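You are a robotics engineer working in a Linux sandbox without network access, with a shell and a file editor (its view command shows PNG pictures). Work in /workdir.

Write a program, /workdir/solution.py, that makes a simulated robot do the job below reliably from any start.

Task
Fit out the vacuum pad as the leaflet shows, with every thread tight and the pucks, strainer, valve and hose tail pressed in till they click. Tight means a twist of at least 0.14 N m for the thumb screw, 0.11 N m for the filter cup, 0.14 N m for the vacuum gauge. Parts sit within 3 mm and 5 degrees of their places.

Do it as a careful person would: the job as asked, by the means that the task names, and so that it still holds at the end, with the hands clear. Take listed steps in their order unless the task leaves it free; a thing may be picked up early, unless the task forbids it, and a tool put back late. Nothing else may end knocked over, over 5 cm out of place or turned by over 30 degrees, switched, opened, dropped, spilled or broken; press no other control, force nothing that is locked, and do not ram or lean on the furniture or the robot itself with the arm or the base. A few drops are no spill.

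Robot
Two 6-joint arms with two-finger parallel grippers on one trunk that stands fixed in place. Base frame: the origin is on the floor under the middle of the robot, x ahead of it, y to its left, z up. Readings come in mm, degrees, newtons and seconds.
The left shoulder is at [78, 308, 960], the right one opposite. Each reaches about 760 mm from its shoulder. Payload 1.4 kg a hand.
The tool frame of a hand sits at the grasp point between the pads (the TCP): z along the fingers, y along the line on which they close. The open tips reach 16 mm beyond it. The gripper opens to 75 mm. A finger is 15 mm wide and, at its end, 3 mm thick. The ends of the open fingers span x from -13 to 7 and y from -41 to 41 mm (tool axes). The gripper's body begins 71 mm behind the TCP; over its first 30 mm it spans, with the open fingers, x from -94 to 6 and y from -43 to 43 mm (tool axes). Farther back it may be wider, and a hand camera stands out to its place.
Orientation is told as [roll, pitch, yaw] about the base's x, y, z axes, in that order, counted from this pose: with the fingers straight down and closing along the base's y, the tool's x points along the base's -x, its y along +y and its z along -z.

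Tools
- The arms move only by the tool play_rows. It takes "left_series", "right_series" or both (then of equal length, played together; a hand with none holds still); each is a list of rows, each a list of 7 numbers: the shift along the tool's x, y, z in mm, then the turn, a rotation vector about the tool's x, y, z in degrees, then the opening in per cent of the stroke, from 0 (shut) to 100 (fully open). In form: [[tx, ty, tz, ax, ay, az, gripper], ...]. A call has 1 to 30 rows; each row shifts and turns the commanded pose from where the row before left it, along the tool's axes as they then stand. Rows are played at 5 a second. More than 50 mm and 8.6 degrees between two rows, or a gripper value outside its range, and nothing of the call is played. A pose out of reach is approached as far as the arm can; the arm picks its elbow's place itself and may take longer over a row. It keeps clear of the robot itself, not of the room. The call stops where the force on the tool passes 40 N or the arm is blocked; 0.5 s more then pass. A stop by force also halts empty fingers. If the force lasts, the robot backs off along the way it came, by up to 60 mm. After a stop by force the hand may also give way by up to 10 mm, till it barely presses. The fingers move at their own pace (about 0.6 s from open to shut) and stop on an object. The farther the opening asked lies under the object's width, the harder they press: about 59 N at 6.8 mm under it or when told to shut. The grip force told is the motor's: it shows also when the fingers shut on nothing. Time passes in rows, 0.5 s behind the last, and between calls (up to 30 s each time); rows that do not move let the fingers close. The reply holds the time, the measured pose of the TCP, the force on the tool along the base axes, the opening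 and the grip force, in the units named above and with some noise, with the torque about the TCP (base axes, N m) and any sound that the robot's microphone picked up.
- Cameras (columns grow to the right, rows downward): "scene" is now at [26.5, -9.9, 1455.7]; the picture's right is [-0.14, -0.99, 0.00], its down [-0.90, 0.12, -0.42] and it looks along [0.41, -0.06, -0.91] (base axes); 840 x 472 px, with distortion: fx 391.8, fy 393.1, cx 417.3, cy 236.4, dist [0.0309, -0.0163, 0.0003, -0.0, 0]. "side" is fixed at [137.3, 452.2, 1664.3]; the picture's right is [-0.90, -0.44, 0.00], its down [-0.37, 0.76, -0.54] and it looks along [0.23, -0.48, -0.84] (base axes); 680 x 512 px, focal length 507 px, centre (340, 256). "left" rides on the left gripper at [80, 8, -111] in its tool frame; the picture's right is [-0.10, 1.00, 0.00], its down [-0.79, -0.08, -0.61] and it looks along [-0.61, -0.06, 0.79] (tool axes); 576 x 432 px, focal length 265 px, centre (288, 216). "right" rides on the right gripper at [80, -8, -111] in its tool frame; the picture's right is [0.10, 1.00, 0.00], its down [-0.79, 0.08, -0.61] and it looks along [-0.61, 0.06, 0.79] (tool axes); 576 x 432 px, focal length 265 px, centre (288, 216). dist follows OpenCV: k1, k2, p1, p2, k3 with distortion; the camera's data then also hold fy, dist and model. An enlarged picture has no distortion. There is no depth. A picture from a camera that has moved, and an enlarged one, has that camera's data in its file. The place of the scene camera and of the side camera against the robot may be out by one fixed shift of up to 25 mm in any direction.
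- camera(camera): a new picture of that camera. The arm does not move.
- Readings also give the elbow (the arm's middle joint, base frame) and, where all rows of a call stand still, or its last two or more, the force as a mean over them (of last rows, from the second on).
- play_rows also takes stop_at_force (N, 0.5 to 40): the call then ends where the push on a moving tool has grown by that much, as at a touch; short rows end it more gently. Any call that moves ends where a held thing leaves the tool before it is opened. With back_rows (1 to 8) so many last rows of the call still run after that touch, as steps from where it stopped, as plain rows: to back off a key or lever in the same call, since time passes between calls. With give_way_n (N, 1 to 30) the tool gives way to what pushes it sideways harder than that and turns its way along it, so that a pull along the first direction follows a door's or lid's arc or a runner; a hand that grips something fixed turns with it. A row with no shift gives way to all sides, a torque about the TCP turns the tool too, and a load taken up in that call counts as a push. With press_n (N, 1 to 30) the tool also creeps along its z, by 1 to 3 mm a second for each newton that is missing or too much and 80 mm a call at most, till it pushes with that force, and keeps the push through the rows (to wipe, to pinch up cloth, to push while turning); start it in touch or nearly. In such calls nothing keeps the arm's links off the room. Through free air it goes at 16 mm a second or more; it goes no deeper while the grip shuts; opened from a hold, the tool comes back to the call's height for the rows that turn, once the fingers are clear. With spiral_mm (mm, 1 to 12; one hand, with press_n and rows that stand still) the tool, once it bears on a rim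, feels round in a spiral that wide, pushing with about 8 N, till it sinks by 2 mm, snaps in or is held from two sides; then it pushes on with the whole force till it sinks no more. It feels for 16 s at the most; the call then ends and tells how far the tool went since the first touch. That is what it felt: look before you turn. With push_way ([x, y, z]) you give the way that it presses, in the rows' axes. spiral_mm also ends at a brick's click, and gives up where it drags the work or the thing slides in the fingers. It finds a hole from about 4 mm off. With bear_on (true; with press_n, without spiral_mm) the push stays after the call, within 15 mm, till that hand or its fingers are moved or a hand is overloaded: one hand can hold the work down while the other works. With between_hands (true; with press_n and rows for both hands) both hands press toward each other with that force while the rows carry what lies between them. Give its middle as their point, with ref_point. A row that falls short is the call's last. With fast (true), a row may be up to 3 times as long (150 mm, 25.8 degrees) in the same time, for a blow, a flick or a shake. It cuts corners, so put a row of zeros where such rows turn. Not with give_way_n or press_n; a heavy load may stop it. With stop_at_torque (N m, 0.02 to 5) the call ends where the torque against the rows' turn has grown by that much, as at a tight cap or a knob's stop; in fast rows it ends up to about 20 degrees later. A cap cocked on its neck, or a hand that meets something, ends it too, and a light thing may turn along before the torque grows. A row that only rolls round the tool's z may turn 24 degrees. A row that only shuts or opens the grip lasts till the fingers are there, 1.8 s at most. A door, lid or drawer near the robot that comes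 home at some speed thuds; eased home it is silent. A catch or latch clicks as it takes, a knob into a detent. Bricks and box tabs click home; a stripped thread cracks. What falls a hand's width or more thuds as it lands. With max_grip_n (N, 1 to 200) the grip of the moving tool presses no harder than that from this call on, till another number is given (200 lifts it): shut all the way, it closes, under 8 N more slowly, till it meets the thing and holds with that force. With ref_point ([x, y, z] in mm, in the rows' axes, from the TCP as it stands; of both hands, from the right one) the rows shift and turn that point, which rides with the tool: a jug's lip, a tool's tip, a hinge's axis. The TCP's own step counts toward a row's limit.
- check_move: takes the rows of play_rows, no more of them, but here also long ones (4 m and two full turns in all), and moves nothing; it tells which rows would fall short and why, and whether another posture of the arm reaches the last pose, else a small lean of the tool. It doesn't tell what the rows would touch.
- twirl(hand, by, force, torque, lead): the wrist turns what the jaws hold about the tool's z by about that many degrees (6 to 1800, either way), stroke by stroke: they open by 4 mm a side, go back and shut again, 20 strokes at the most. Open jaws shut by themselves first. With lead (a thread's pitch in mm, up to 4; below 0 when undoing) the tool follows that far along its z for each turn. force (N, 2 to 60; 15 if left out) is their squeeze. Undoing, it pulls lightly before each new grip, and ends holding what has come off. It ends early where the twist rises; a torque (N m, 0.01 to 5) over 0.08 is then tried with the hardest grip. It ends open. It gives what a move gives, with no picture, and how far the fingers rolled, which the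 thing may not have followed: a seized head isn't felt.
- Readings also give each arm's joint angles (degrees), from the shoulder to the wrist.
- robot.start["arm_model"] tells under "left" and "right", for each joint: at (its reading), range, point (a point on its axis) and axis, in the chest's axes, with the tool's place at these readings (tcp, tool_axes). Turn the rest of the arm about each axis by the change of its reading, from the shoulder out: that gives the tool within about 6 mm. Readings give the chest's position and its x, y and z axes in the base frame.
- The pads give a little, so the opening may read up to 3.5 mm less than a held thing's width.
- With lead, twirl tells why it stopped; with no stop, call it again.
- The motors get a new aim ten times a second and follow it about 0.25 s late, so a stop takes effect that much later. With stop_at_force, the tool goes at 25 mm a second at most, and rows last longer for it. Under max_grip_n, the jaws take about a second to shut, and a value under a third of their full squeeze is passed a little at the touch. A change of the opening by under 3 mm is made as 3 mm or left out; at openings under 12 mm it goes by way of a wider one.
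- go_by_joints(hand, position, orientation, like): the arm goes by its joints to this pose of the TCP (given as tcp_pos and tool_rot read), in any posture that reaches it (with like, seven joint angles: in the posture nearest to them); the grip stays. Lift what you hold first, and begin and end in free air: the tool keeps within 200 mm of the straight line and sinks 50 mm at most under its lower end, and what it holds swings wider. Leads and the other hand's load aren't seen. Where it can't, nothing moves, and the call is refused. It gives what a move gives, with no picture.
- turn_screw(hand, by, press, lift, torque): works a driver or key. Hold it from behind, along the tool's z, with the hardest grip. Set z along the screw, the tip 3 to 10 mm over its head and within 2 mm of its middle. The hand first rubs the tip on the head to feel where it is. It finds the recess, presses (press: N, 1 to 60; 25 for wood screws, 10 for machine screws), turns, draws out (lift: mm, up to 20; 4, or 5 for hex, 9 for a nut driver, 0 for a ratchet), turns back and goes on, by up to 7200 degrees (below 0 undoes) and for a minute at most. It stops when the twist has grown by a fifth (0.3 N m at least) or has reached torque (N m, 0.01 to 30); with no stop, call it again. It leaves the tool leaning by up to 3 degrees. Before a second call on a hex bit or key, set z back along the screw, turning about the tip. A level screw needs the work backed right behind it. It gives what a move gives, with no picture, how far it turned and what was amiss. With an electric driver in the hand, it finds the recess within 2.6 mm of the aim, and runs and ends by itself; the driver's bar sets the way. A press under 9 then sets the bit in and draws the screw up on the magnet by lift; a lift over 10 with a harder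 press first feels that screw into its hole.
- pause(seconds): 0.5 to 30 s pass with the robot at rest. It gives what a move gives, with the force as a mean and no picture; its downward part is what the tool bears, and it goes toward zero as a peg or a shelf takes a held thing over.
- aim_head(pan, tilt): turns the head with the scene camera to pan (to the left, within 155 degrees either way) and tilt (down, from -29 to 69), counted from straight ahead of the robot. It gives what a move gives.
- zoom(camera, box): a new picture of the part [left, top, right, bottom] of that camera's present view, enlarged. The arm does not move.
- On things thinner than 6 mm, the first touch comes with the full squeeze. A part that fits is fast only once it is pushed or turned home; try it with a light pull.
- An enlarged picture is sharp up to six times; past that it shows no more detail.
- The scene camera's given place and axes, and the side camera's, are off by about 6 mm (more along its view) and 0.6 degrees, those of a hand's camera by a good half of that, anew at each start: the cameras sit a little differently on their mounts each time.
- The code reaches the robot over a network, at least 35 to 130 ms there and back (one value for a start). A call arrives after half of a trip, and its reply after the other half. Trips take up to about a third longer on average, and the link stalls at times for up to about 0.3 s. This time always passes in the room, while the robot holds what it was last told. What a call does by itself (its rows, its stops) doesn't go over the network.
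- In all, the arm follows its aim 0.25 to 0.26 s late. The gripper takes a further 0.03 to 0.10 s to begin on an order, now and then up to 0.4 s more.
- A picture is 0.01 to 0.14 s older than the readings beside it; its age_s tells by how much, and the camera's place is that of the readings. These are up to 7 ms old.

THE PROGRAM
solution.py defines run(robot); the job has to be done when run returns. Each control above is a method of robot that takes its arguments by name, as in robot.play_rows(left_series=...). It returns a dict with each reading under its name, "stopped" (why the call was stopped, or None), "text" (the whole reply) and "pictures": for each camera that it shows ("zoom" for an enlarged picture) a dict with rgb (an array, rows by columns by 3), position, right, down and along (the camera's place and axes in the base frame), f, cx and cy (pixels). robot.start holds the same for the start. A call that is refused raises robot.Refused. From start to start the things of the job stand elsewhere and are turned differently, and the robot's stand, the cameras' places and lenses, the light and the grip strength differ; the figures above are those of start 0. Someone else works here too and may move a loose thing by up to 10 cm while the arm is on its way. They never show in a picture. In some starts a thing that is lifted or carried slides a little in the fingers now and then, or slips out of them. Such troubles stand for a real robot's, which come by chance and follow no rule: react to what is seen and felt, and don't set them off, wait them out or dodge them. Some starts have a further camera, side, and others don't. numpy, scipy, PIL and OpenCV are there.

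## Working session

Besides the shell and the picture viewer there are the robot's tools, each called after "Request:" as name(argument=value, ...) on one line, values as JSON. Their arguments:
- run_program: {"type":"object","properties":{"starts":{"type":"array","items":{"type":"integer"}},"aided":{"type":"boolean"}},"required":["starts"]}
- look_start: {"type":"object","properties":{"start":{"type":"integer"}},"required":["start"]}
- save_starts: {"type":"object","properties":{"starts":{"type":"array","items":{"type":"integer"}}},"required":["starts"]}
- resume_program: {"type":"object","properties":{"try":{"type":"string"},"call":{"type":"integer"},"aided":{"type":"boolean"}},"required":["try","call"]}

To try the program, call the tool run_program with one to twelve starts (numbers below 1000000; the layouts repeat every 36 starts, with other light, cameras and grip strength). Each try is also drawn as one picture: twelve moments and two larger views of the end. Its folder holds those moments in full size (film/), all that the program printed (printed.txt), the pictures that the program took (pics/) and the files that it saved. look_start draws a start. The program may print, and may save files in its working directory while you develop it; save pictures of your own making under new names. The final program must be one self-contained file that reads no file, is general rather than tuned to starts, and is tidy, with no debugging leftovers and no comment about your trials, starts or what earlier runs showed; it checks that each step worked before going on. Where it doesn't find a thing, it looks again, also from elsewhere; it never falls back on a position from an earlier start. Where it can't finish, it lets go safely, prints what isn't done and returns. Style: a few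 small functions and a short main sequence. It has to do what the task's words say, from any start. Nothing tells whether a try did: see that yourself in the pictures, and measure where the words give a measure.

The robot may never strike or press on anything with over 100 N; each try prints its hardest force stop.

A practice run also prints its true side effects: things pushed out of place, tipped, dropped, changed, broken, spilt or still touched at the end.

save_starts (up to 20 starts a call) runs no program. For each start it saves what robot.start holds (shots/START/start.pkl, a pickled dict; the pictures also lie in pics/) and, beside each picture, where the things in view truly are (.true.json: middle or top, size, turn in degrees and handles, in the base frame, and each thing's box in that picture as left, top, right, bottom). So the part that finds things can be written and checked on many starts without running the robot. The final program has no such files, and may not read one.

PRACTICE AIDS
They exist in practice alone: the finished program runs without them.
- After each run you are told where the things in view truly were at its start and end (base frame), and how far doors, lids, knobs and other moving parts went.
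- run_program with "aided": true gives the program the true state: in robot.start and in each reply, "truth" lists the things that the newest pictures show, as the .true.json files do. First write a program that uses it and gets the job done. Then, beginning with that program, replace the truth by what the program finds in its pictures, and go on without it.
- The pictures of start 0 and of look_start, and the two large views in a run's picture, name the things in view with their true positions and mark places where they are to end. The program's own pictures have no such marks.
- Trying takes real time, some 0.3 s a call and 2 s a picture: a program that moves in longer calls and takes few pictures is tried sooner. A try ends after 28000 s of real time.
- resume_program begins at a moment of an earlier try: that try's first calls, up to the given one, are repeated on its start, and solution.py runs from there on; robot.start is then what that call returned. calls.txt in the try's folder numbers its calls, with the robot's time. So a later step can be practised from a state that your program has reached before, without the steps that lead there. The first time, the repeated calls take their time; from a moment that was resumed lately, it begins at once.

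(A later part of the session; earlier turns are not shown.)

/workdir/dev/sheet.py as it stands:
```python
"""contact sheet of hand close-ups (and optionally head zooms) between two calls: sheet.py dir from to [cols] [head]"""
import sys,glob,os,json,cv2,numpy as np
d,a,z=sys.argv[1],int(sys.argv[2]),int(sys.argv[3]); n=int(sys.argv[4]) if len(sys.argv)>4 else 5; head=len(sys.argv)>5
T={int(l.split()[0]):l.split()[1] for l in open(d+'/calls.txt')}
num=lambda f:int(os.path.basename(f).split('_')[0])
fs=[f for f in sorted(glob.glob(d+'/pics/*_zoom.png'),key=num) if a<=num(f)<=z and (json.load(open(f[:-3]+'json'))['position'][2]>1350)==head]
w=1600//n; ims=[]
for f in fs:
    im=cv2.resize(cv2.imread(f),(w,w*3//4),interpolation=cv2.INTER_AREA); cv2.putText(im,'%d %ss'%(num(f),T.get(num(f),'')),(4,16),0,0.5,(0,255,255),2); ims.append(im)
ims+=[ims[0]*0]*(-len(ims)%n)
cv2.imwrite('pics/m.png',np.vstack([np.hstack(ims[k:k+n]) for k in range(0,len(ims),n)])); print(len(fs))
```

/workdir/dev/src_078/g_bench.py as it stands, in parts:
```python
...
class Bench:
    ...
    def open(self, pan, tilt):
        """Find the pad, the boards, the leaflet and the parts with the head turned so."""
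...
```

View /workdir/pics/m.png

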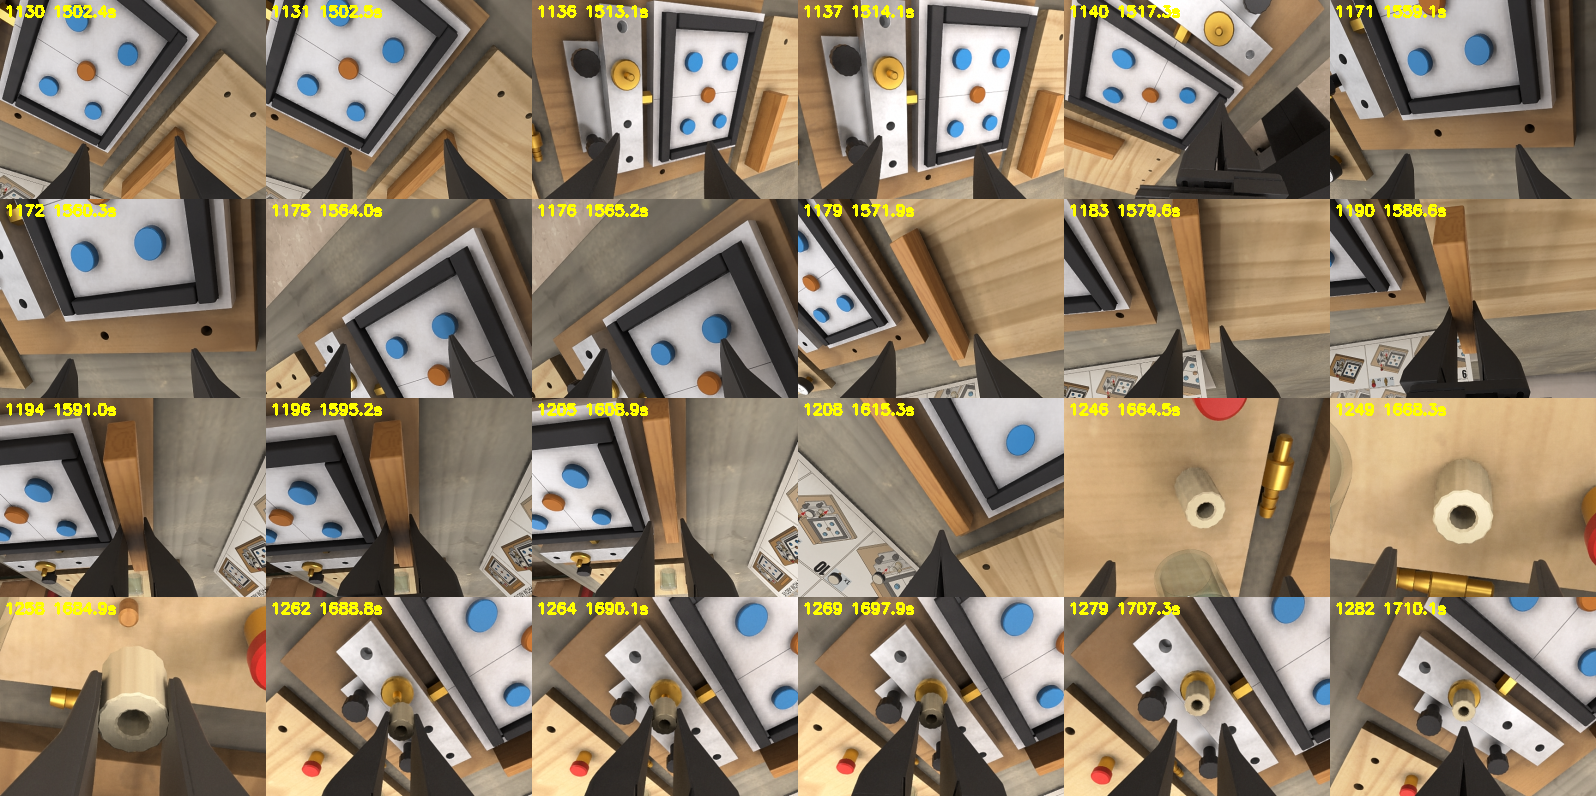

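```bash
cd /workdir; python3 - <<'E'
import cv2,numpy as np
d='runs/078_start48/'
f=cv2.imread(d+'film/08_2037s.png'); print(f.shape)
h,w=f.shape[:2]
c=f[int(h*.3):int(h*.8),int(w*.3):int(w*.7)]
ims=[cv2.resize(c,(533,400),interpolation=cv2.INTER_CUBIC)]
for k in (1315,1329,1332,1420,1519,1607,1660,1663,1709,1727,1737):
    im=cv2.resize(cv2.imread(d+'pics/%d_zoom.png'%k),(533,400)); cv2.putText(im,str(k),(4,20),0,0.7,(0,255,255),2); ims.append(im)
cv2.imwrite('pics/m.png',np.vstack([np.hstack(ims[k:k+3]) for k in range(0,12,3)]))
E
ls runs/078_start48/pics | grep -v zoom | grep png | tr '\n' ' '
```

```text
(400, 640, 3)
000_left.png 000_right.png 000_scene.png 000_side.png 004_scene.png 021_left.png 025_left.png 029_left.png 033_left.png 037_left.png 040_left.png 044_left.png 048_left.png 051_left.png 055_left.png 059_left.png 065_right.png 069_right.png 073_right.png 077_right.png 081_right.png 085_right.png 088_right.png 092_right.png 095_right.png 099_right.png 103_right.png 
```

View /workdir/pics/m.png

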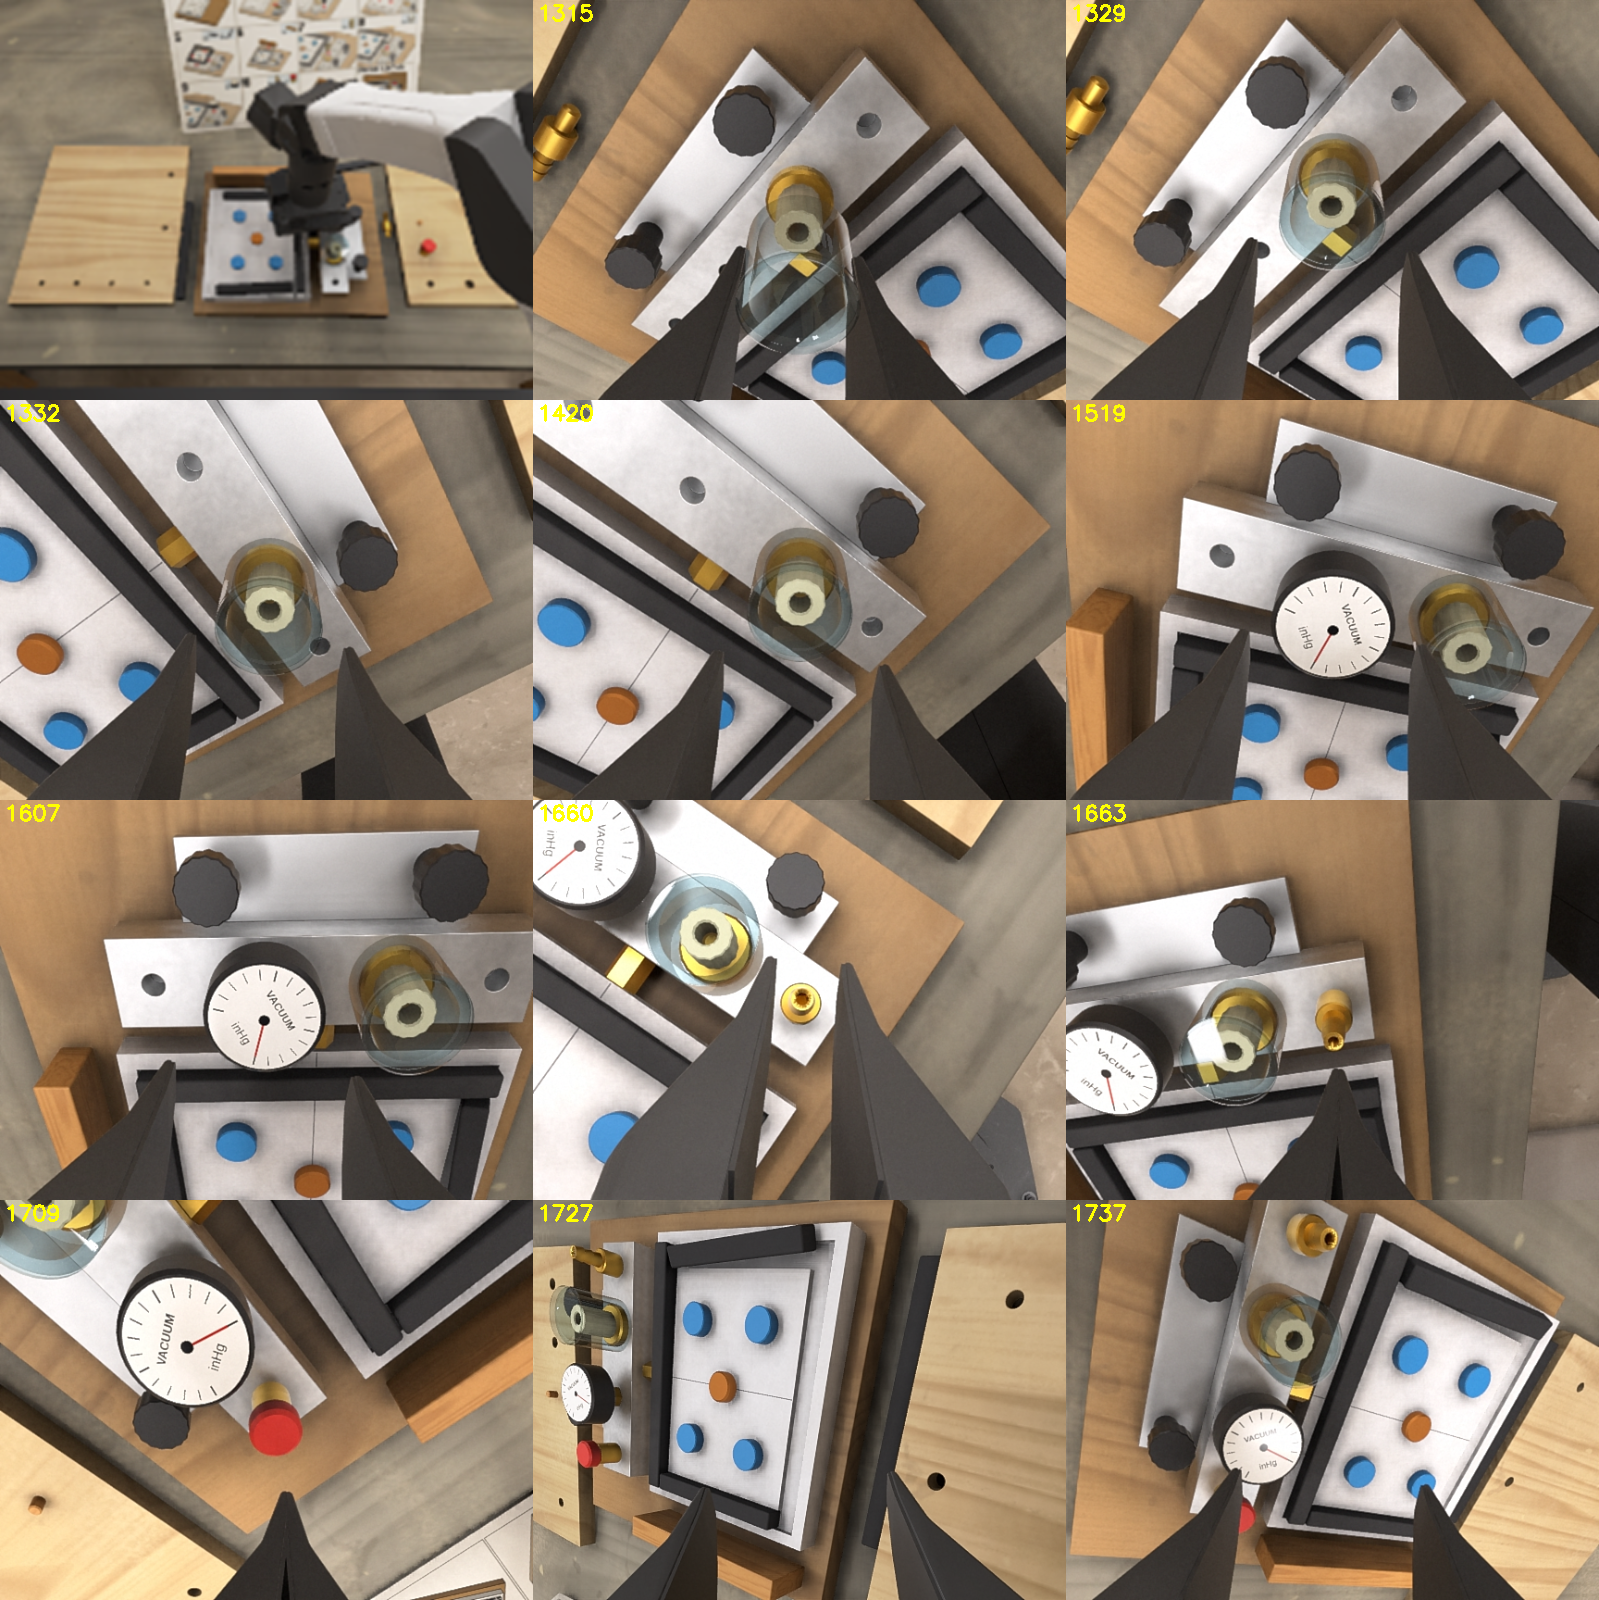

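```bash
cd /workdir; grep -l JOLT runs/*/log.txt 2>/dev/null | tr '\n' ' '; echo; grep -h JOLT runs/*/log.txt 2>/dev/null | cut -c1-260 | head -40; python3 dev/sheet.py runs/078_start49 1235 1780 8
```

```text
runs/049_start12/log.txt runs/049_start17/log.txt 
JOLT 1606.8 [('persist', 2147), ('fit_part', 2090), ('let_go', 1630), ('follow', 966)] [[0, 0, 0, 0], [1, 1, 2, 22], [0, 0, 0, 0], [0, 0, 0, 0], [0, 1, 0, 0]] [-0.4, -0.1, -1.0]
JOLT 1903.0 [('fit_part', 2089), ('peck_in', 1737), ('dip', 1721), ('follow', 966)] [[0, 0, 0, 0], [0, 0, 0, 0], [0, 0, 2, 21], [0, 0, 0, 0], [0, 1, 0, 0]] [0.4, -0.4, 3.8]
66
```

View /workdir/pics/m.png

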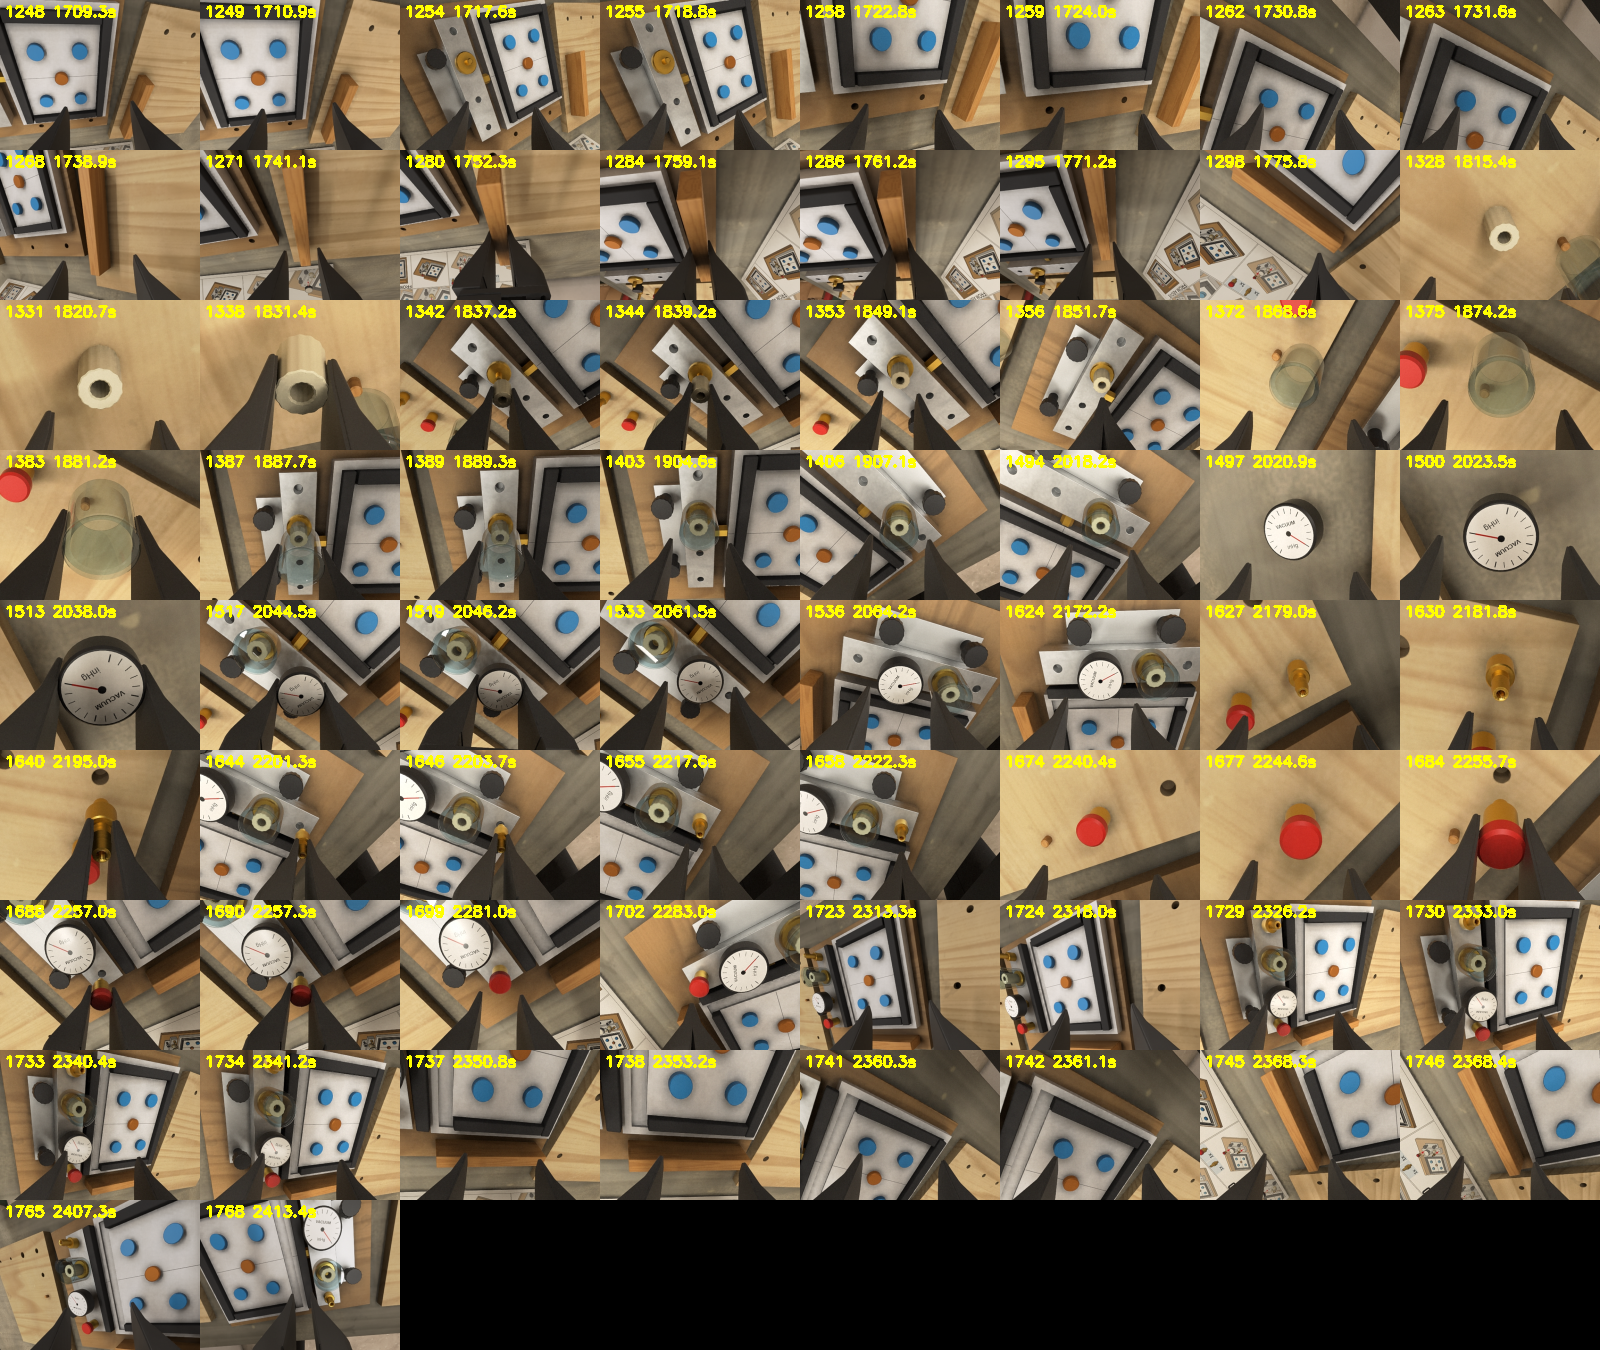

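```bash
cd /workdir; python3 - <<'E'
import cv2,numpy as np
ims=[]
for d,k in (('49',1533),('49',1536),('49',1624),('48',1516),('48',1519),('48',1607)):
    im=cv2.resize(cv2.imread('runs/078_start%s/pics/%d_zoom.png'%(d,k)),(533,400)); cv2.putText(im,d+' '+str(k),(4,20),0,0.7,(0,255,255),2); ims.append(im)
cv2.imwrite('pics/m.png',np.vstack([np.hstack(ims[k:k+3]) for k in range(0,6,3)]))
E
sed -n 481,550p src/h_skills.py; cat src/e_arm.py | sed -n 1,255p
```

```text
SLIP_GRIP = {"screw": 45, "gauge": 24, "cup": 24}  # newtons, at which the fingers slip before the thread suffers
TIGHT = 0.24  # N m, as read with the wrist's friction in it


def turning_range(bench, seat):
    """The hand that can turn a seated part the farthest in one stroke, and its tool poses for that stroke.

    Where an upright hand does not reach well, it leans."""
    width, best = ROUND[seat.kind][0][1], (-np.inf, None, None)
    relief, top = bench.relief(seat.thing), seat.thing.shape.corners[:, 2].max()
    for hand, lean in itertools.product(bench.hands, (0, 15, 28)):
        tools = seat.pose(bench) @ turn(Z, np.arange(0, -720, -10)) @ pose((top - 4) * Z) @ turn(Y, -lean) @ pose(11 * Z, DOWN)
        margin = hand.reach(tools)[1]
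        fine = (margin > 3) & (hand.reach(hover(tools, 30))[1] > 1) & (relief.room(tools, hand_skin(width, width + 8)) > 1)
        for first in range(36):
            count = np.argmin(np.append(fine[first:first + 21], False))
            score = min(count, 6 + count / 2) + margin[first:first + count + 1].min().clip(0, 20) / 15 - 2 * hand.parked - lean / 3
            if count > 3 and score > best[0]:
                best = score, hand, tools[first:first + count]
    if best[1] is None:
        raise Trouble(f"there is no room to turn the {seat.kind}")
    return best[1:]


def stroke(hand, tools, push):
    """Turn through the tool poses bit by bit, until the part resists or the slipping fingers stray off it.

    Returns the index of the last pose, and the sign of tightness that showed: 0 for none, 1 for a clear one."""
    stride = 90 // hand.width
    for first in range(0, len(tools) - 1, stride):
        last = min(first + stride, len(tools) - 1)
        hand.follow(tools[last:first:-2][::-1], push, rest=0, fast=True)
        resisted, strayed = hand.reading("ft_torque")[2] > TIGHT, norm((hand.pose() - tools[last])[:2, 3]) > 6
        if resisted or strayed:
            return last, 1 if resisted else 0.5
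    return last, 0


def twist(bench, seat, way, most):
    """Turn the part in (way 1) or out (way -1) by up to so many degrees; returns how far, whether it got tight, and the hand."""
    hand, tools = turning_range(bench, seat)
    hand.width, before = ROUND[seat.kind][0][1], bench.pad.T
    bench.use(hand)
    hand.travel(hover(tools[::way][0], 30), bench.relief(), hand.width + 9)
    rise = behold(bench, hand, seat)[2]
    tools = pose(rise / 2 * Z) @ bench.pad.T @ inv(before) @ tools[::way]
    hand.settle(tools[0])
    reached = tightness = turned = 0
    note("strokes", hand.name, len(tools), way, "tilt", angle_between(tools[0][:3, 2], -Z))  # DEBUG
    while turned < most and tightness < 3:
        hand.play([hand.aim], [hand.width + 9])
        hand.follow(np.vstack([tools[reached::-2], tools[:1]]), fast=True)
        hand.grip(0, SLIP_GRIP[seat.kind] * (1 if way > 0 else 1.4))
        seat.thing.threaded = True
        reached, sign = stroke(hand, tools, -2.5 * Z * (way > 0))
        turned, tightness = turned + 10 * reached, tightness + sign if sign and way > 0 else 0
        note("  stroke", bench.link.reply["time"], reached, hand.reading("grip_width"), gap(tools[reached], hand.pose()), hand.reading("ft_torque")[2], tightness)  # DEBUG
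    let_go(hand)
    return turned, tightness >= 3, hand


def screw_home(bench, seat):
    """Turn the part in till it is tight, and out again if it got tight before it was down."""
    turned, tight, hand = twist(bench, seat, 1, 3200)
    if not tight:
        unseat(bench, seat, "does not get tight")
    if behold(bench, hand, seat)[2] > 2.2 and turned < 800:
        twist(bench, seat, -1, turned + 200)
        raise Trouble(f"the {seat.kind} got tight before it was down")

# ---------------------------------------------------------------- the arms

# joint offsets, displacement of the base, displacement of the camera, sag under gravity
ERROR_SIZES = np.array([3, 3, 3, 3, 3, 5] + [8, 8, 8, 0.8, 0.8, 0.8] + [3, 3, 4, 0.4, 0.4, 0.4] + [0.6] * 4)
LAGS = np.outer([-1, 1], [0.2, 0.7, 0.6, 0.42, 0.4, 0.42])  # degrees by which each joint trails, going down and going up
STIFFNESS = np.array([80, 80, 80, 10, 10, 10])  # N m per radian
FINGER_ENDS = np.array([[5.2, -39.05, 14], [5.2, 39.05, 14]])  # the middles of the open fingers' ends, in the tool's frame


class Link:
    """The robot, with its latest readings."""

    def __init__(self, robot):
        self.robot, self.reply = robot, robot.start
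        self.clicked = False  # whether a part was heard to snap in, and not to pop out again

    def call(self, control, **arguments):
        try:
            reply = getattr(self.robot, control)(**arguments)
        except self.robot.Refused as refusal:
            raise Trouble(f"{control} was refused: {refusal}") from refusal
        if "left_tcp_pos" in reply:
            self.reply = reply
            self.clicked = ("snap" in reply["text"] or self.clicked) and not re.search(r"\bpop\b", reply["text"])
            for line in reply["text"].split("\n"):  # DEBUG
                if "heard" in line: note("   <<", line)  # DEBUG
            if reply["stopped"]: note("STOPPED", control, reply["time"], reply["stopped"])  # DEBUG
        return reply

    def zoom(self, camera, middle, width, size):
        """An enlarged picture about a pixel, kept within a picture of that size."""
        extent = np.minimum(np.rint(width * size / size[0]), size)
        corner = np.rint(np.clip(middle - extent / 2, 0, size - extent))
        return self.call("zoom", camera=camera, box=[int(k) for k in (*corner, *(corner + extent))])["pictures"]["zoom"]


class Hand:
    """One arm, with a model of how its true pose differs from its readings."""

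    def __init__(self, link, name):
        self.link, self.name, self.side = link, name, SIDES[name]
        self.white, self.opening = np.full(3, 200.0), 75.0
        self.lags = LAGS.copy()
        self.wanted = self.way = np.zeros(6)  # the joint angles that the last move was to end at, and their way there
        self.aim, self.parked = self.read_pose(), False
        self.held = self.hold = self.width = None  # the thing in the fingers, its pose in the tool's frame, its width
        self.source = None  # the tool's pose as it took that thing
        self.setbacks = []  # the tool's poses at which the present step has failed
        s = self.side
        axes = np.array([[0.0973 * s, -0.7875, -0.6086], [0.9952, 0.0768 * s, 0.0597 * s], [0, -0.6116, 0.7912]])
        self.mount = pose([80.5, -8 * s, -111], Rotation.from_matrix(axes).as_matrix())
        self.lens = view_of(link.robot.start["pictures"][name], self.mount)
        self.forget()

    def forget(self):
        self.errors, self.sightings = np.zeros(len(ERROR_SIZES)), []
        self.lens.rgb[:] = 0  # the brightest that each pixel has been, so that only the fingers stay dark

    def reading(self, what):
        return self.link.reply[f"{self.name}_{what}"]

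    def joints(self):
        return np.delete(self.reading("joint angles"), 2)

    def read_pose(self):
        axes = Rotation.from_euler("xyz", self.reading("tool_rot"), degrees=True).as_matrix()
        return pose(self.reading("tcp_pos"), axes @ DOWN)

    def truly(self, read, errors=None):
        """The true tool pose for a pose as read."""
        errors = self.errors if errors is None else errors
        q = inverse(self.side, read)[0]
        upper, fore, hand = np.moveaxis(np.sin(np.radians(np.cumsum(q[..., 1:4], -1))), -1, 0)
        zero, (a, b, c, d) = 0 * upper, errors[18:]
        sag = np.stack([zero, a * (upper + 0.6 * fore), b * fore, c * hand, d * np.cos(np.radians(q[..., 4])), zero], -1)
        return self.base(errors) @ forward(self.side, q + errors[:6] + sag) @ inv(forward(self.side, q)) @ read

    def base(self, errors):
        return about([430, 0, 780], step(errors[6:12]))

    def as_read(self, true):
        read = true
        for _ in range(4):
            read = read @ inv(self.truly(read)) @ true
        return read

    def reach(self, true):
        """Joint readings for true tool poses, and their margin to the limits."""
        a, b = self.errors[18:20]
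        return inverse(self.side, inv(self.base(self.errors)) @ true, self.errors[:6] + [0, 1.2 * a, b, 0, 0, 0])

    def pose(self):
        return self.truly(self.read_pose())

    def camera_mount(self, errors=None):
        return self.mount @ step((self.errors if errors is None else errors)[12:18])

    def learn(self, view, seen):
        """Refit the error model, given a whole view with the fingers open and the camera's true pose for it."""
        self.sightings.append((self.read_pose(), seen))
        self.lens.rgb = np.maximum(self.lens.rgb, view.rgb)
        reads, cameras = (np.array(column) for column in zip(*self.sightings))
        ends = np.array([dark_peak(self.lens, pixel) for pixel in self.lens.project(FINGER_ENDS)])

        def misfit(x):
            errors = x * ERROR_SIZES
            mount = self.camera_mount(errors)
            apart = gap(self.truly(reads, errors) @ mount, cameras) / [0.6, 0.6, 0.5, 0.12, 0.12, 0.12]
            beside = (self.lens.project(carry(self.mount @ inv(mount), FINGER_ENDS)) - ends) / 0.2 * (len(reads) > 4)
            return np.concatenate([apart.ravel(), beside.ravel(), x])

        self.errors = least_squares(misfit, self.errors / ERROR_SIZES, loss="soft_l1", f_scale=2, max_nfev=15).x * ERROR_SIZES

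    def fingers(self):
        return [Thing("finger", self.pose() @ pose(way * self.reading("grip_width") / 2 * Y), FINGERS[way]) for way in (1, -1)]

    def look(self, point=None, half=0):
        """A view from the hand's camera, enlarged to half mm around the point if one is given."""
        C = self.pose() @ self.camera_mount()
        if point is None:
            picture = self.link.call("camera", camera=self.name)["pictures"][self.name]
        else:
            whole = View(self.lens.rgb, C, self.lens.focal, self.lens.centre)
            width = max(2 * half * whole.scale(point) * 1.4, whole.size[0] / 6)
            picture = self.link.zoom(self.name, whole.project(point), width, whole.size)
        view = view_of(picture, C)
        view.white = self.white
        return view

    def go(self, read):
        """Go to a pose (as read) by the joints, after which the commanded pose is known exactly."""
        angles = Rotation.from_matrix(read[:3, :3] @ DOWN).as_euler("xyz", degrees=True)
        reply = self.link.call("go_by_joints", hand=self.name, position=read[:3, 3].tolist(), orientation=angles.tolist(),
                               like=np.insert(inverse(self.side, read)[0], 2, 0).tolist())
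        self.aim, self.parked = self.read_pose() if reply["stopped"] else read, False

    def play(self, aims, openings=None, **options):
        """Command these poses (as read) one after the other, splitting steps that are too long for a row."""
        rows = []
        for aim, self.opening in zip(aims, [self.opening] * len(aims) if openings is None else openings):
            way = gap(self.aim, aim)
            count = int(max(norm(way[:3]) / 49, norm(way[3:]) / 8.5) / (3 if options.get("fast") else 1)) + 1
            for target in [self.aim @ step(way * (k + 1) / count) for k in range(count)]:
                row = gap(self.aim, target)
                rows.append([*row[:3].round(1), *row[3:].round(2), min(100, self.opening / 0.75)])  # as fine as the robot takes it
                self.aim, self.parked = self.aim @ step(np.array(rows[-1][:6])), False
        for start in range(0, len(rows), 30):
            reply = self.link.call("play_rows", **{f"{self.name}_series": np.array(rows[start:start + 30]).tolist()}, **options)
            if self.held:
                self.held.T = self.pose() @ self.hold
            if reply["stopped"] or "out of reach" in reply["text"]:
                note("SHORT", [line for line in reply["text"].split("\n") if "reach" in line], len(rows), [x.name for x in __import__("traceback").extract_stack()[-6:-1]])  # DEBUG
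                self.aim = self.read_pose()
                raise Trouble(reply["stopped"]) if reply["stopped"] else OutOfReach(f"the {self.name} arm is at its limit")

    def lead(self, poses, push=(0, 0, 0)):
        """Commands for true poses that lead each joint by its friction and by what it gives under the push (N)."""
        q = inverse(self.side, self.as_read(poses))[0]
        motion = np.diff(np.vstack([self.joints(), q]), axis=0)
        for k in range(1, len(q)):
            motion[k] += 0.6 * motion[k - 1]
        tips = forward(self.side, q[:, None] + np.vstack([np.zeros(6), np.eye(6) * 0.01]))[..., :3, 3]
        levers = (tips[:, 1:] - tips[:, :1]) / np.radians(0.01) / 1000
        weight = WEIGHTS.get(self.held.kind, 0) if self.held else 0
        way = np.clip(motion / 0.25, -1, 1)
        self.wanted, self.way = q[-1], way[-1]
        ahead = self.lags[0] + (self.lags[1] - self.lags[0]) * (1 + way) / 2
        ahead += np.degrees((levers * (push + weight * Z)[..., None, :]).sum(-1) / STIFFNESS)
        return forward(self.side, q + ahead)

    def follow(self, poses, push=(0, 0, 0), rest=1, **options):
        aims = self.lead(np.array(poses), push)
        self.play(np.concatenate([aims] + [aims[-1:]] * rest), **options)

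    def line(self, target, pace=25, turning=7.5, **options):
        """Go straight to a true pose with at most pace mm and turning degrees to a row."""
        here = self.pose()
        way = gap(here, target)
        count = int(max(norm(way[:3]) / pace, norm(way[3:]) / turning)) + 1
        shares = np.arange(1, count + 1)[:, None] / count
        self.follow(here @ pose(shares * way[:3]) @ turn(shares * way[3:]), **options)

    def adapt(self):
        """After a move through free air, correct the lags by what the joints have fallen short."""
        short = self.wanted - inverse(self.side, self.read_pose())[0]
        if abs(short).max() < 1.5:
            self.lags += 0.15 * short.clip(-0.6, 0.6) * (np.outer([-1, 1], self.way) > 0.9)
            self.lags = self.lags.clip(LAGS - 0.6, LAGS + 0.6)

    def settle(self, target, tolerance=1.5):
        """Come down on a true pose from just above it, and again if the joints' friction leaves the tool off it."""
        aim, blocked = target, 0
        for _ in range(4):
            self.line(hover(aim, 10), 12, rest=0)
            self.line(aim, 3)
            left = (target - self.pose())[:3, 3]
            note("  settle", left)  # DEBUG
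            if left[2] < -3.5:
                blocked += 1
            else:
                self.adapt()
                aim = pose(0.4 * left) @ aim
            if norm(left) < tolerance or blocked == 2:
                break

    def grip(self, opening, force=200):
        """Open or shut the fingers; returns how wide they then are."""
        self.play([self.aim], [opening], max_grip_n=force)
        return self.reading("grip_width")

    def travel(self, target, relief, opening=None):
        """Swing to a true pose along the joints, raised as far as the things on the way call for."""
        ends = inverse(self.side, np.array([self.read_pose(), self.as_read(target)]))[0]
        points = hand_skin(self.opening)
        if self.held:
            points = np.vstack([points, carry(self.hold, self.held.shape.skin)])

        def raised(shares, angles):
            q = ends[0] + np.outer(shares, ends[1] - ends[0])
            unfold = np.outer(np.clip(q[:, 2] / 100 - 0.9, 0, 0.6), [0, 0, -1, 1, 0, 0])
            return forward(self.side, np.clip(q + np.c_[angles] * (unfold + [0, -1, 0, 1, 0, 0]), LOWEST + 2, HIGHEST - 2))

        for angle in range(0, 40, 2):
            placed = carry(self.truly(raised(np.linspace(0, 1, 50), [angle])), points)
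            if (placed[..., 2] - relief.under(placed)[..., -1]).min() > 10:
                break
        across = int(2 + (abs(ends[1] - ends[0]) / [8, 8, 8, 13, 13, 15]).max())
        ramp = ease(np.arange(1, angle // 3 + 2) / (angle // 3 + 1)) * angle if angle else []
        shares = [0] * len(ramp) + [*ease(np.arange(1, across + 1) / across)] + [1] * len(ramp)
        angles = [*ramp] + [angle] * across + [angle - a for a in ramp]
        self.opening = self.opening if opening is None else opening
        try:
            self.follow(self.truly(raised(shares, angles)), fast=True)
        except OutOfReach:
            note("ASTRAY", ends, angle)  # DEBUG
            self.go(self.as_read(pose(60 * Z) @ target))
            self.line(target)
        before = self.read_pose()  # DEBUG
        self.go(self.aim)
        if norm(gap(before, self.read_pose())[:3]) > 2.5: note("anchor", self.name, gap(before, self.read_pose()))  # DEBUG
        if norm(gap(self.read_pose(), self.aim)[:3]) > 25:
            raise Trouble(f"the {self.name} arm did not get to its aim")
        self.adapt()

    def park(self, relief=None):
        """Move out of the head camera's view."""
        place = pose([150, -480 * self.side, 1000], DOWN)
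        if not self.parked:
            if relief:
                self.travel(self.truly(place), relief)
            else:
                self.go(place)
            self.parked = True
```

View /workdir/pics/m.png

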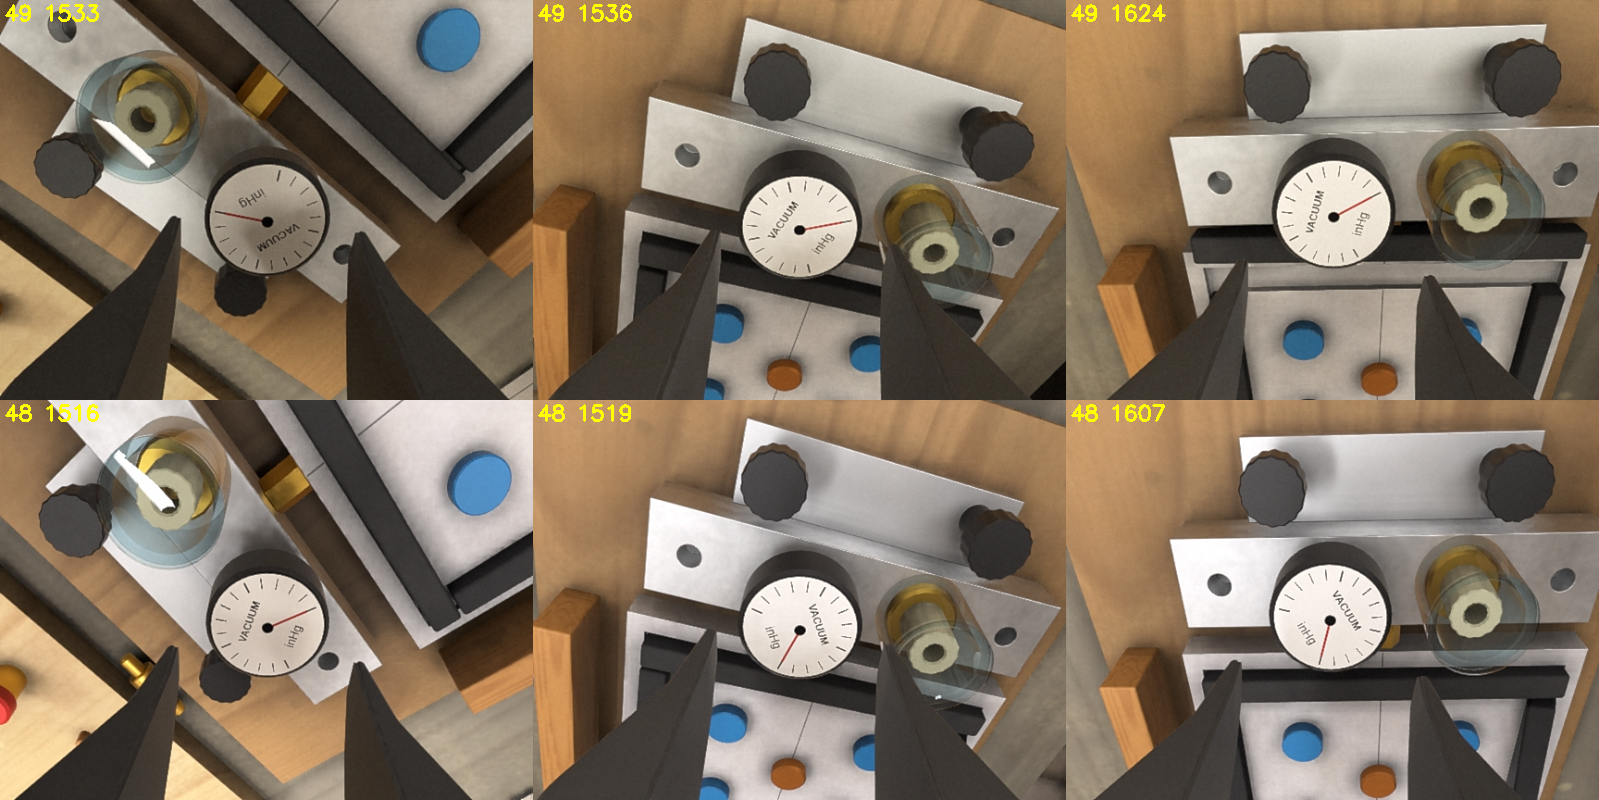

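```bash
cd /workdir; python3 - <<'E'
import glob,os
for s,ps in (('48',(1516,1519,1607)),('49',(1533,1536,1624))):
    d='runs/078_start'+s
    C=[l.split() for l in open(d+'/calls.txt')]
    Z=[c for c in C if c[3]=='zoom']
    P=sorted(int(os.path.basename(f).split('_')[0]) for f in glob.glob(d+'/pics/*_zoom.png'))
    print(len(Z),len(P),[(p,Z[P.index(p)][:2]) for p in ps])
    a,b=int(Z[P.index(ps[1])][0]),int(Z[P.index(ps[2])][0])
    print(' '.join(c[0]+':'+c[1] for c in C[a-1:b]))
E
grep -h "stroke\|strokes" runs/06[0-9]*/log.txt runs/07*/log.txt 2>/dev/null | grep -A16 "strokes right 1[0-9] 1" | tail -40 | cut -c1-200
```

```text
526 526 [(1516, ['1448', '1939.6']), (1519, ['1451', '1944.4']), (1607, ['1538', '2042.2'])]
1451:1944.4 1452:1946.2 1453:1947.9 1454:1948.7 1455:1950.0 1456:1951.7 1457:1952.5 1458:1953.3 1459:1954.2 1460:1955.0 1461:1955.9 1462:1956.7 1463:1957.5 1464:1958.4 1465:1959.2 1466:1960.2 1467:1963.3 1468:1964.7 1469:1965.5 1470:1966.4 1471:1967.3 1472:1968.1 1473:1969.0 1474:1969.8 1475:1971.2 1476:1972.0 1477:1972.8 1478:1973.9 1479:1976.9 1480:1978.5 1481:1979.4 1482:1980.3 1483:1981.1 1484:1982.0 1485:1982.8 1486:1983.6 1487:1984.5 1488:1985.4 1489:1986.2 1490:1987.3 1491:1990.3 1492:1991.7 1493:1992.6 1494:1993.4 1495:1994.2 1496:1995.2 1497:1996.0 1498:1996.8 1499:1997.7 1500:1998.5 1501:1999.3 1502:2000.4 1503:2003.4 1504:2004.8 1505:2005.7 1506:2006.5 1507:2007.3 1508:2008.2 1509:2009.0 1510:2009.8 1511:2010.8 1512:2011.6 1513:2012.4 1514:2013.4 1515:2016.5 1516:2018.1 1517:2019.0 1518:2019.8 1519:2020.6 1520:2021.5 1521:2022.3 1522:2023.1 1523:2024.2 1524:2025.0 1525:2025.8 1526:2026.9 1527:2029.9 1528:2031.3 1529:2032.7 1530:2033.9 1531:2035.3 1532:2036.8 1533:2038.2 1534:2039.0 1535:2039.8 1536:2040.8 1537:2042.1 1538:2042.2
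494 494 [(1533, ['1469', '1988.0']), (1536, ['1472', '1992.9']), (1624, ['1559', '2090.2'])]
1472:1992.9 1473:1994.8 1474:1996.4 1475:1997.2 1476:1998.4 1477:2000.3 1478:2001.1 1479:2001.9 1480:2002.8 1481:2003.6 1482:2004.4 1483:2005.3 1484:2006.1 1485:2007.0 1486:2007.9 1487:2008.7 1488:2009.7 1489:2012.9 1490:2014.7 1491:2015.6 1492:2016.4 1493:2017.2 1494:2018.2 1495:2019.2 1496:2020.1 1497:2020.9 1498:2021.8 1499:2022.7 1500:2023.5 1501:2024.5 1502:2027.8 1503:2029.2 1504:2030.1 1505:2030.9 1506:2031.8 1507:2032.8 1508:2033.6 1509:2034.5 1510:2035.5 1511:2036.3 1512:2037.1 1513:2038.0 1514:2039.0 1515:2042.2 1516:2043.6 1517:2044.5 1518:2045.4 1519:2046.2 1520:2047.1 1521:2047.9 1522:2048.7 1523:2049.6 1524:2050.5 1525:2051.3 1526:2052.1 1527:2053.6 1528:2056.8 1529:2058.2 1530:2059.0 1531:2059.8 1532:2060.7 1533:2061.5 1534:2062.3 1535:2063.4 1536:2064.2 1537:2065.0 1538:2065.8 1539:2066.9 1540:2067.7 1541:2070.9 1542:2072.5 1543:2073.3 1544:2074.1 1545:2075.0 1546:2075.8 1547:2076.8 1548:2078.8 1549:2080.2 1550:2081.2 1551:2082.3 1552:2083.7 1553:2085.1 1554:2085.9 1555:2086.8 1556:2087.8 1557:2088.8 1558:2090.0 1559:2090.2
```

```bash
cd /workdir; cat > solution.py <<'E'
def run(robot):
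    s = robot.start
    print({k: s.get(k) for k in ("time", "right_ft_force", "right_ft_torque", "right_grip_width", "right_tcp_pos", "right_tool_rot")})
E
```

```text
(no output)
```

Request:
resume_program(try="078_start48", call=1467, aided=true)

```text
start 48: the program ran to its end; ended at 1963 s after 0 calls; force stops 0; side effects: vp cup is still touched; picture: runs/079_start48/film.png
truly, at the start (base frame, mm): vacuum pad middle [430.0, -40.0, 758.0], turned -90.0 degrees; long seal strip middle [460.0, 330.0, 764.0], turned -90.0 degrees; long seal strip middle [460.0, 286.0, 764.0], turned -90.0 degrees; short seal strip middle [302.0, 142.0, 764.0], turned 66.0 degrees; short seal strip middle [460.0, 198.0, 764.0], turned -90.0 degrees; wooden fence middle [460.0, 150.0, 770.0], turned 0.0 degrees; manifold block middle [530.0, -406.0, 778.0], turned -140.0 degrees; filter cartridge middle [418.0, -240.0, 770.0], turned -90.0 degrees; thumb screw middle [320.0, -350.0, 767.0], turned -90.0 degrees; thumb screw middle [337.0, -447.0, 748.0], turned -36.0 degrees; bronze strainer middle [320.0, -295.0, 758.0], turned -90.0 degrees; support puck middle [286.0, 405.0, 748.0], turned -176.0 degrees; support puck middle [320.0, 265.0, 757.0], turned -90.0 degrees; support puck middle [320.0, 215.0, 757.0], turned -90.0 degrees; support puck middle [424.0, 366.0, 748.0], turned -61.0 degrees; filter cup middle [472.0, -240.0, 778.0], turned -90.0 degrees
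truly, at the end (base frame, mm): vacuum pad middle [394.0, -40.0, 758.0], turned -90.0 degrees; long seal strip middle [380.0, -52.0, 779.0], turned -90.0 degrees; long seal strip middle [381.0, 117.0, 746.0], turned 53.0 degrees; short seal strip middle [303.0, 10.0, 782.0], turned 4.0 degrees; short seal strip middle [455.0, 8.0, 779.0], turned 180.0 degrees; wooden fence middle [494.0, 7.0, 772.0], turned -90.0 degrees; manifold block middle [380.0, -102.0, 780.0], turned -90.0 degrees; filter cartridge middle [352.0, -101.0, 802.0], turned 134.0 degrees; thumb screw middle [420.0, -138.0, 775.0], turned 141.0 degrees; thumb screw middle [340.0, -137.0, 775.0], turned 88.0 degrees; bronze strainer middle [380.0, 8.0, 777.0], turned -150.0 degrees; support puck middle [419.0, 34.0, 777.0], turned -177.0 degrees; support puck middle [342.0, -19.0, 777.0], turned -45.0 degrees; support puck middle [343.0, 35.0, 777.0], turned 0.0 degrees; support puck middle [418.0, -20.0, 777.0], turned -91.0 degrees; filter cup middle [352.0, -101.0, 804.0], turned -152.0 degrees
{'time': 1963.3, 'right_ft_force': [2.2, 0.3, -0.5], 'right_ft_torque': [-0.03, 0.01, 0.01], 'right_grip_width': 51.0, 'right_tcp_pos': [403.4, -97.3, 827.5], 'right_tool_rot': [-1.5, 2.4, 100.2]}
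```

```bash
cd /workdir; ls runs/*/log.txt | wc -l; python3 - <<'E'
import glob,re,os
for f in sorted(glob.glob('runs/*/log.txt')):
    L=open(f).read().split('\n'); seen=None; out=[]
    g=[k for k,l in enumerate(L) if l.startswith('===== 15 gauge')]
    s=[k for k,l in enumerate(L) if l.startswith('===== 11 short')]
    if not g or not s: continue
    late=[l for l in L[g[0]:] if re.match(r'===== (8|9|10|11) ',l)]
    print(f.split('/')[1],len(late),[l.split()[1] for l in late],end=' | ')
E
echo; f=$(grep -l "===== 15 gauge" runs/*/log.txt | tail -1); echo $f; awk '/===== 15 gauge/,/===== 16/' $f | cut -c1-170 | head -70
```

```text
106
044_start2 0 [] | 044_start4 0 [] | 044_start7 0 [] | 044_start8 0 [] | 049_start10 0 [] | 049_start12 0 [] | 049_start17 0 [] | 051_start18 1 ['8'] | 051_start19 1 ['11'] | 051_start20 2 ['9', '9'] | 057_start26 0 [] | 057_start27 0 [] | 058_start24 1 ['10'] | 058_start25 1 ['9'] | 058_start28 1 ['9'] | 058_start29 1 ['8'] | 059_start13 0 [] | 059_start28 0 [] | 
runs/059_start28/log.txt
===== 15 gauge 1685.9
anchor right [-0.5 -2.6  2.3  0.2 -0.   0.1]
 rest/free 0.59 0.59 0.71 [-0.4 -0.3  0.6]
   #68 inspect
 seen gauge 0.59 18.48 [-2.  -1.6  2.7] 0.22
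take gauge right 6.79 4.72 tilt 20.19 42.0 58.0
   #69 hover
 seen gauge 0.68 19.44 [1.6 0.4 0.4] 0.22
  settle [ 1.9 -0.4  1.9]
  settle [-1.5 -1.2 -3.4]
  settle [ 1.4 -0.2  2.9]
  settle [ 0.3 -0.1  0.5]
 grip 40.5 [-0.4  0.2  0.4 -0.2 -0.  -0.1]
 lifted 19.27 [-0.8, -0.4, -0.7]
 held 0.61 [-0.5  0.3  1.5  0.   0.  -0. ]
arrive gauge 2.33 tilt 20.28
 work manifold 0.65 [-0.6 -0.5  0.9 -0.1 -0.  -0.3]
 held 0.6 [ 1.3 -1.2 -1.7  0.   0.  -0. ]
   #70 aim
  dry [-1.  -0.5 12.9 -0.2 -0.   0.3]
 work manifold 0.68 [ 0.2 -0.   0.2 -0.1 -0.  -0. ]
 held 0.65 [-0.2  0.1 -3.1 -0.  -0.  -0. ]
   #71 aim
  peck [0. 0.] [0.8 0.8 0.7] 4.1
  peck [-0.4  0.4] [2.  1.2 0.7] 4.5
  peck [ 0.1 -0.8] [1.9 0.1 0.6] 3.9
  peck [0.6 0.8] [3.  1.7 0.7] 4.4
 work manifold 0.67 [-0.3  1.4 -0.4 -0.  -0.   0.2]
 held 0.65 [-0.1  0.1 -0.4  0.1  0.1 -0. ]
   #72 aim
  peck [-1.1 -0.2] [-0.6 -0.3 -4.9] 1.9
  sank [-0.6 -0.2  3.6  0.  -0.  -0.3] 3.3
   stir [ 0.3 -0.7  0.4] 2.2
   stir [ 1.  -1.8  1.1] 3.0
   stir [ 1.2 -2.3  0.9] 2.8
   stir [ 1.4 -2.1  0.6] 3.8
   stir [ 1.  -1.3  1.3] 2.6
   stir [0.6 0.3 1.7] 2.9
  down [-0.   0.2  4.1  0.1 -0.2 -0.3] 2.9
 work manifold 0.68 [-0.3 -0.3  1.   0.  -0.1  0.1]
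measure gauge 0.67 [ 0.3 -0.2  3.3 -0.4  0.1 -0. ]
   #73 measure
 work manifold 0.77 [ 0.6 -0.2 -1.   0.  -0.1  0.1]
measure gauge 0.61 [ 0.2 -0.4  3.6 -0.8  0.1 -0. ]
   #74 measure
  settle [ 0.1 -0.4 -0.2]
strokes right 19 1 tilt 0.03
  stroke 1766.7 18 40.8 [-0.9  0.8  2.3 -0.1 -0.4 -0.3] 0.06 0
  stroke 1779.7 18 40.8 [ 0.   0.5  1.5 -0.1 -0.1 -0.5] 0.04 0
  stroke 1793.2 18 40.8 [-0.6  0.3  1.   0.1 -0.3 -0.7] 0.04 0
  stroke 1806.7 18 40.5 [-0.8 -0.1  2.2  0.1 -0.5 -0.7] 0.04 0
  stroke 1820.2 18 40.8 [-0.   0.1  1.5  0.2 -0.3 -0.2] 0.05 0
  stroke 1833.1 18 40.8 [-1.1  0.5  1.3 -0.1 -0.3 -1.4] 0.27 1
  stroke 1839.5 2 40.8 [-3.3  0.1  1.6  0.1 -0.2 -3. ] 0.36 2
  stroke 1844.4 2 40.8 [-3.1 -0.   1.1  0.2 -0.4 -2.9] 0.4 3
 work manifold 0.75 [ 0.1 -1.   0.5 -0.   0.  -0.3]
measure gauge 0.61 [ 0.1 -0.5  0.8 -0.7  0.2 -0. ]
   #75 measure
===== 16 hose tail 1848.6
```

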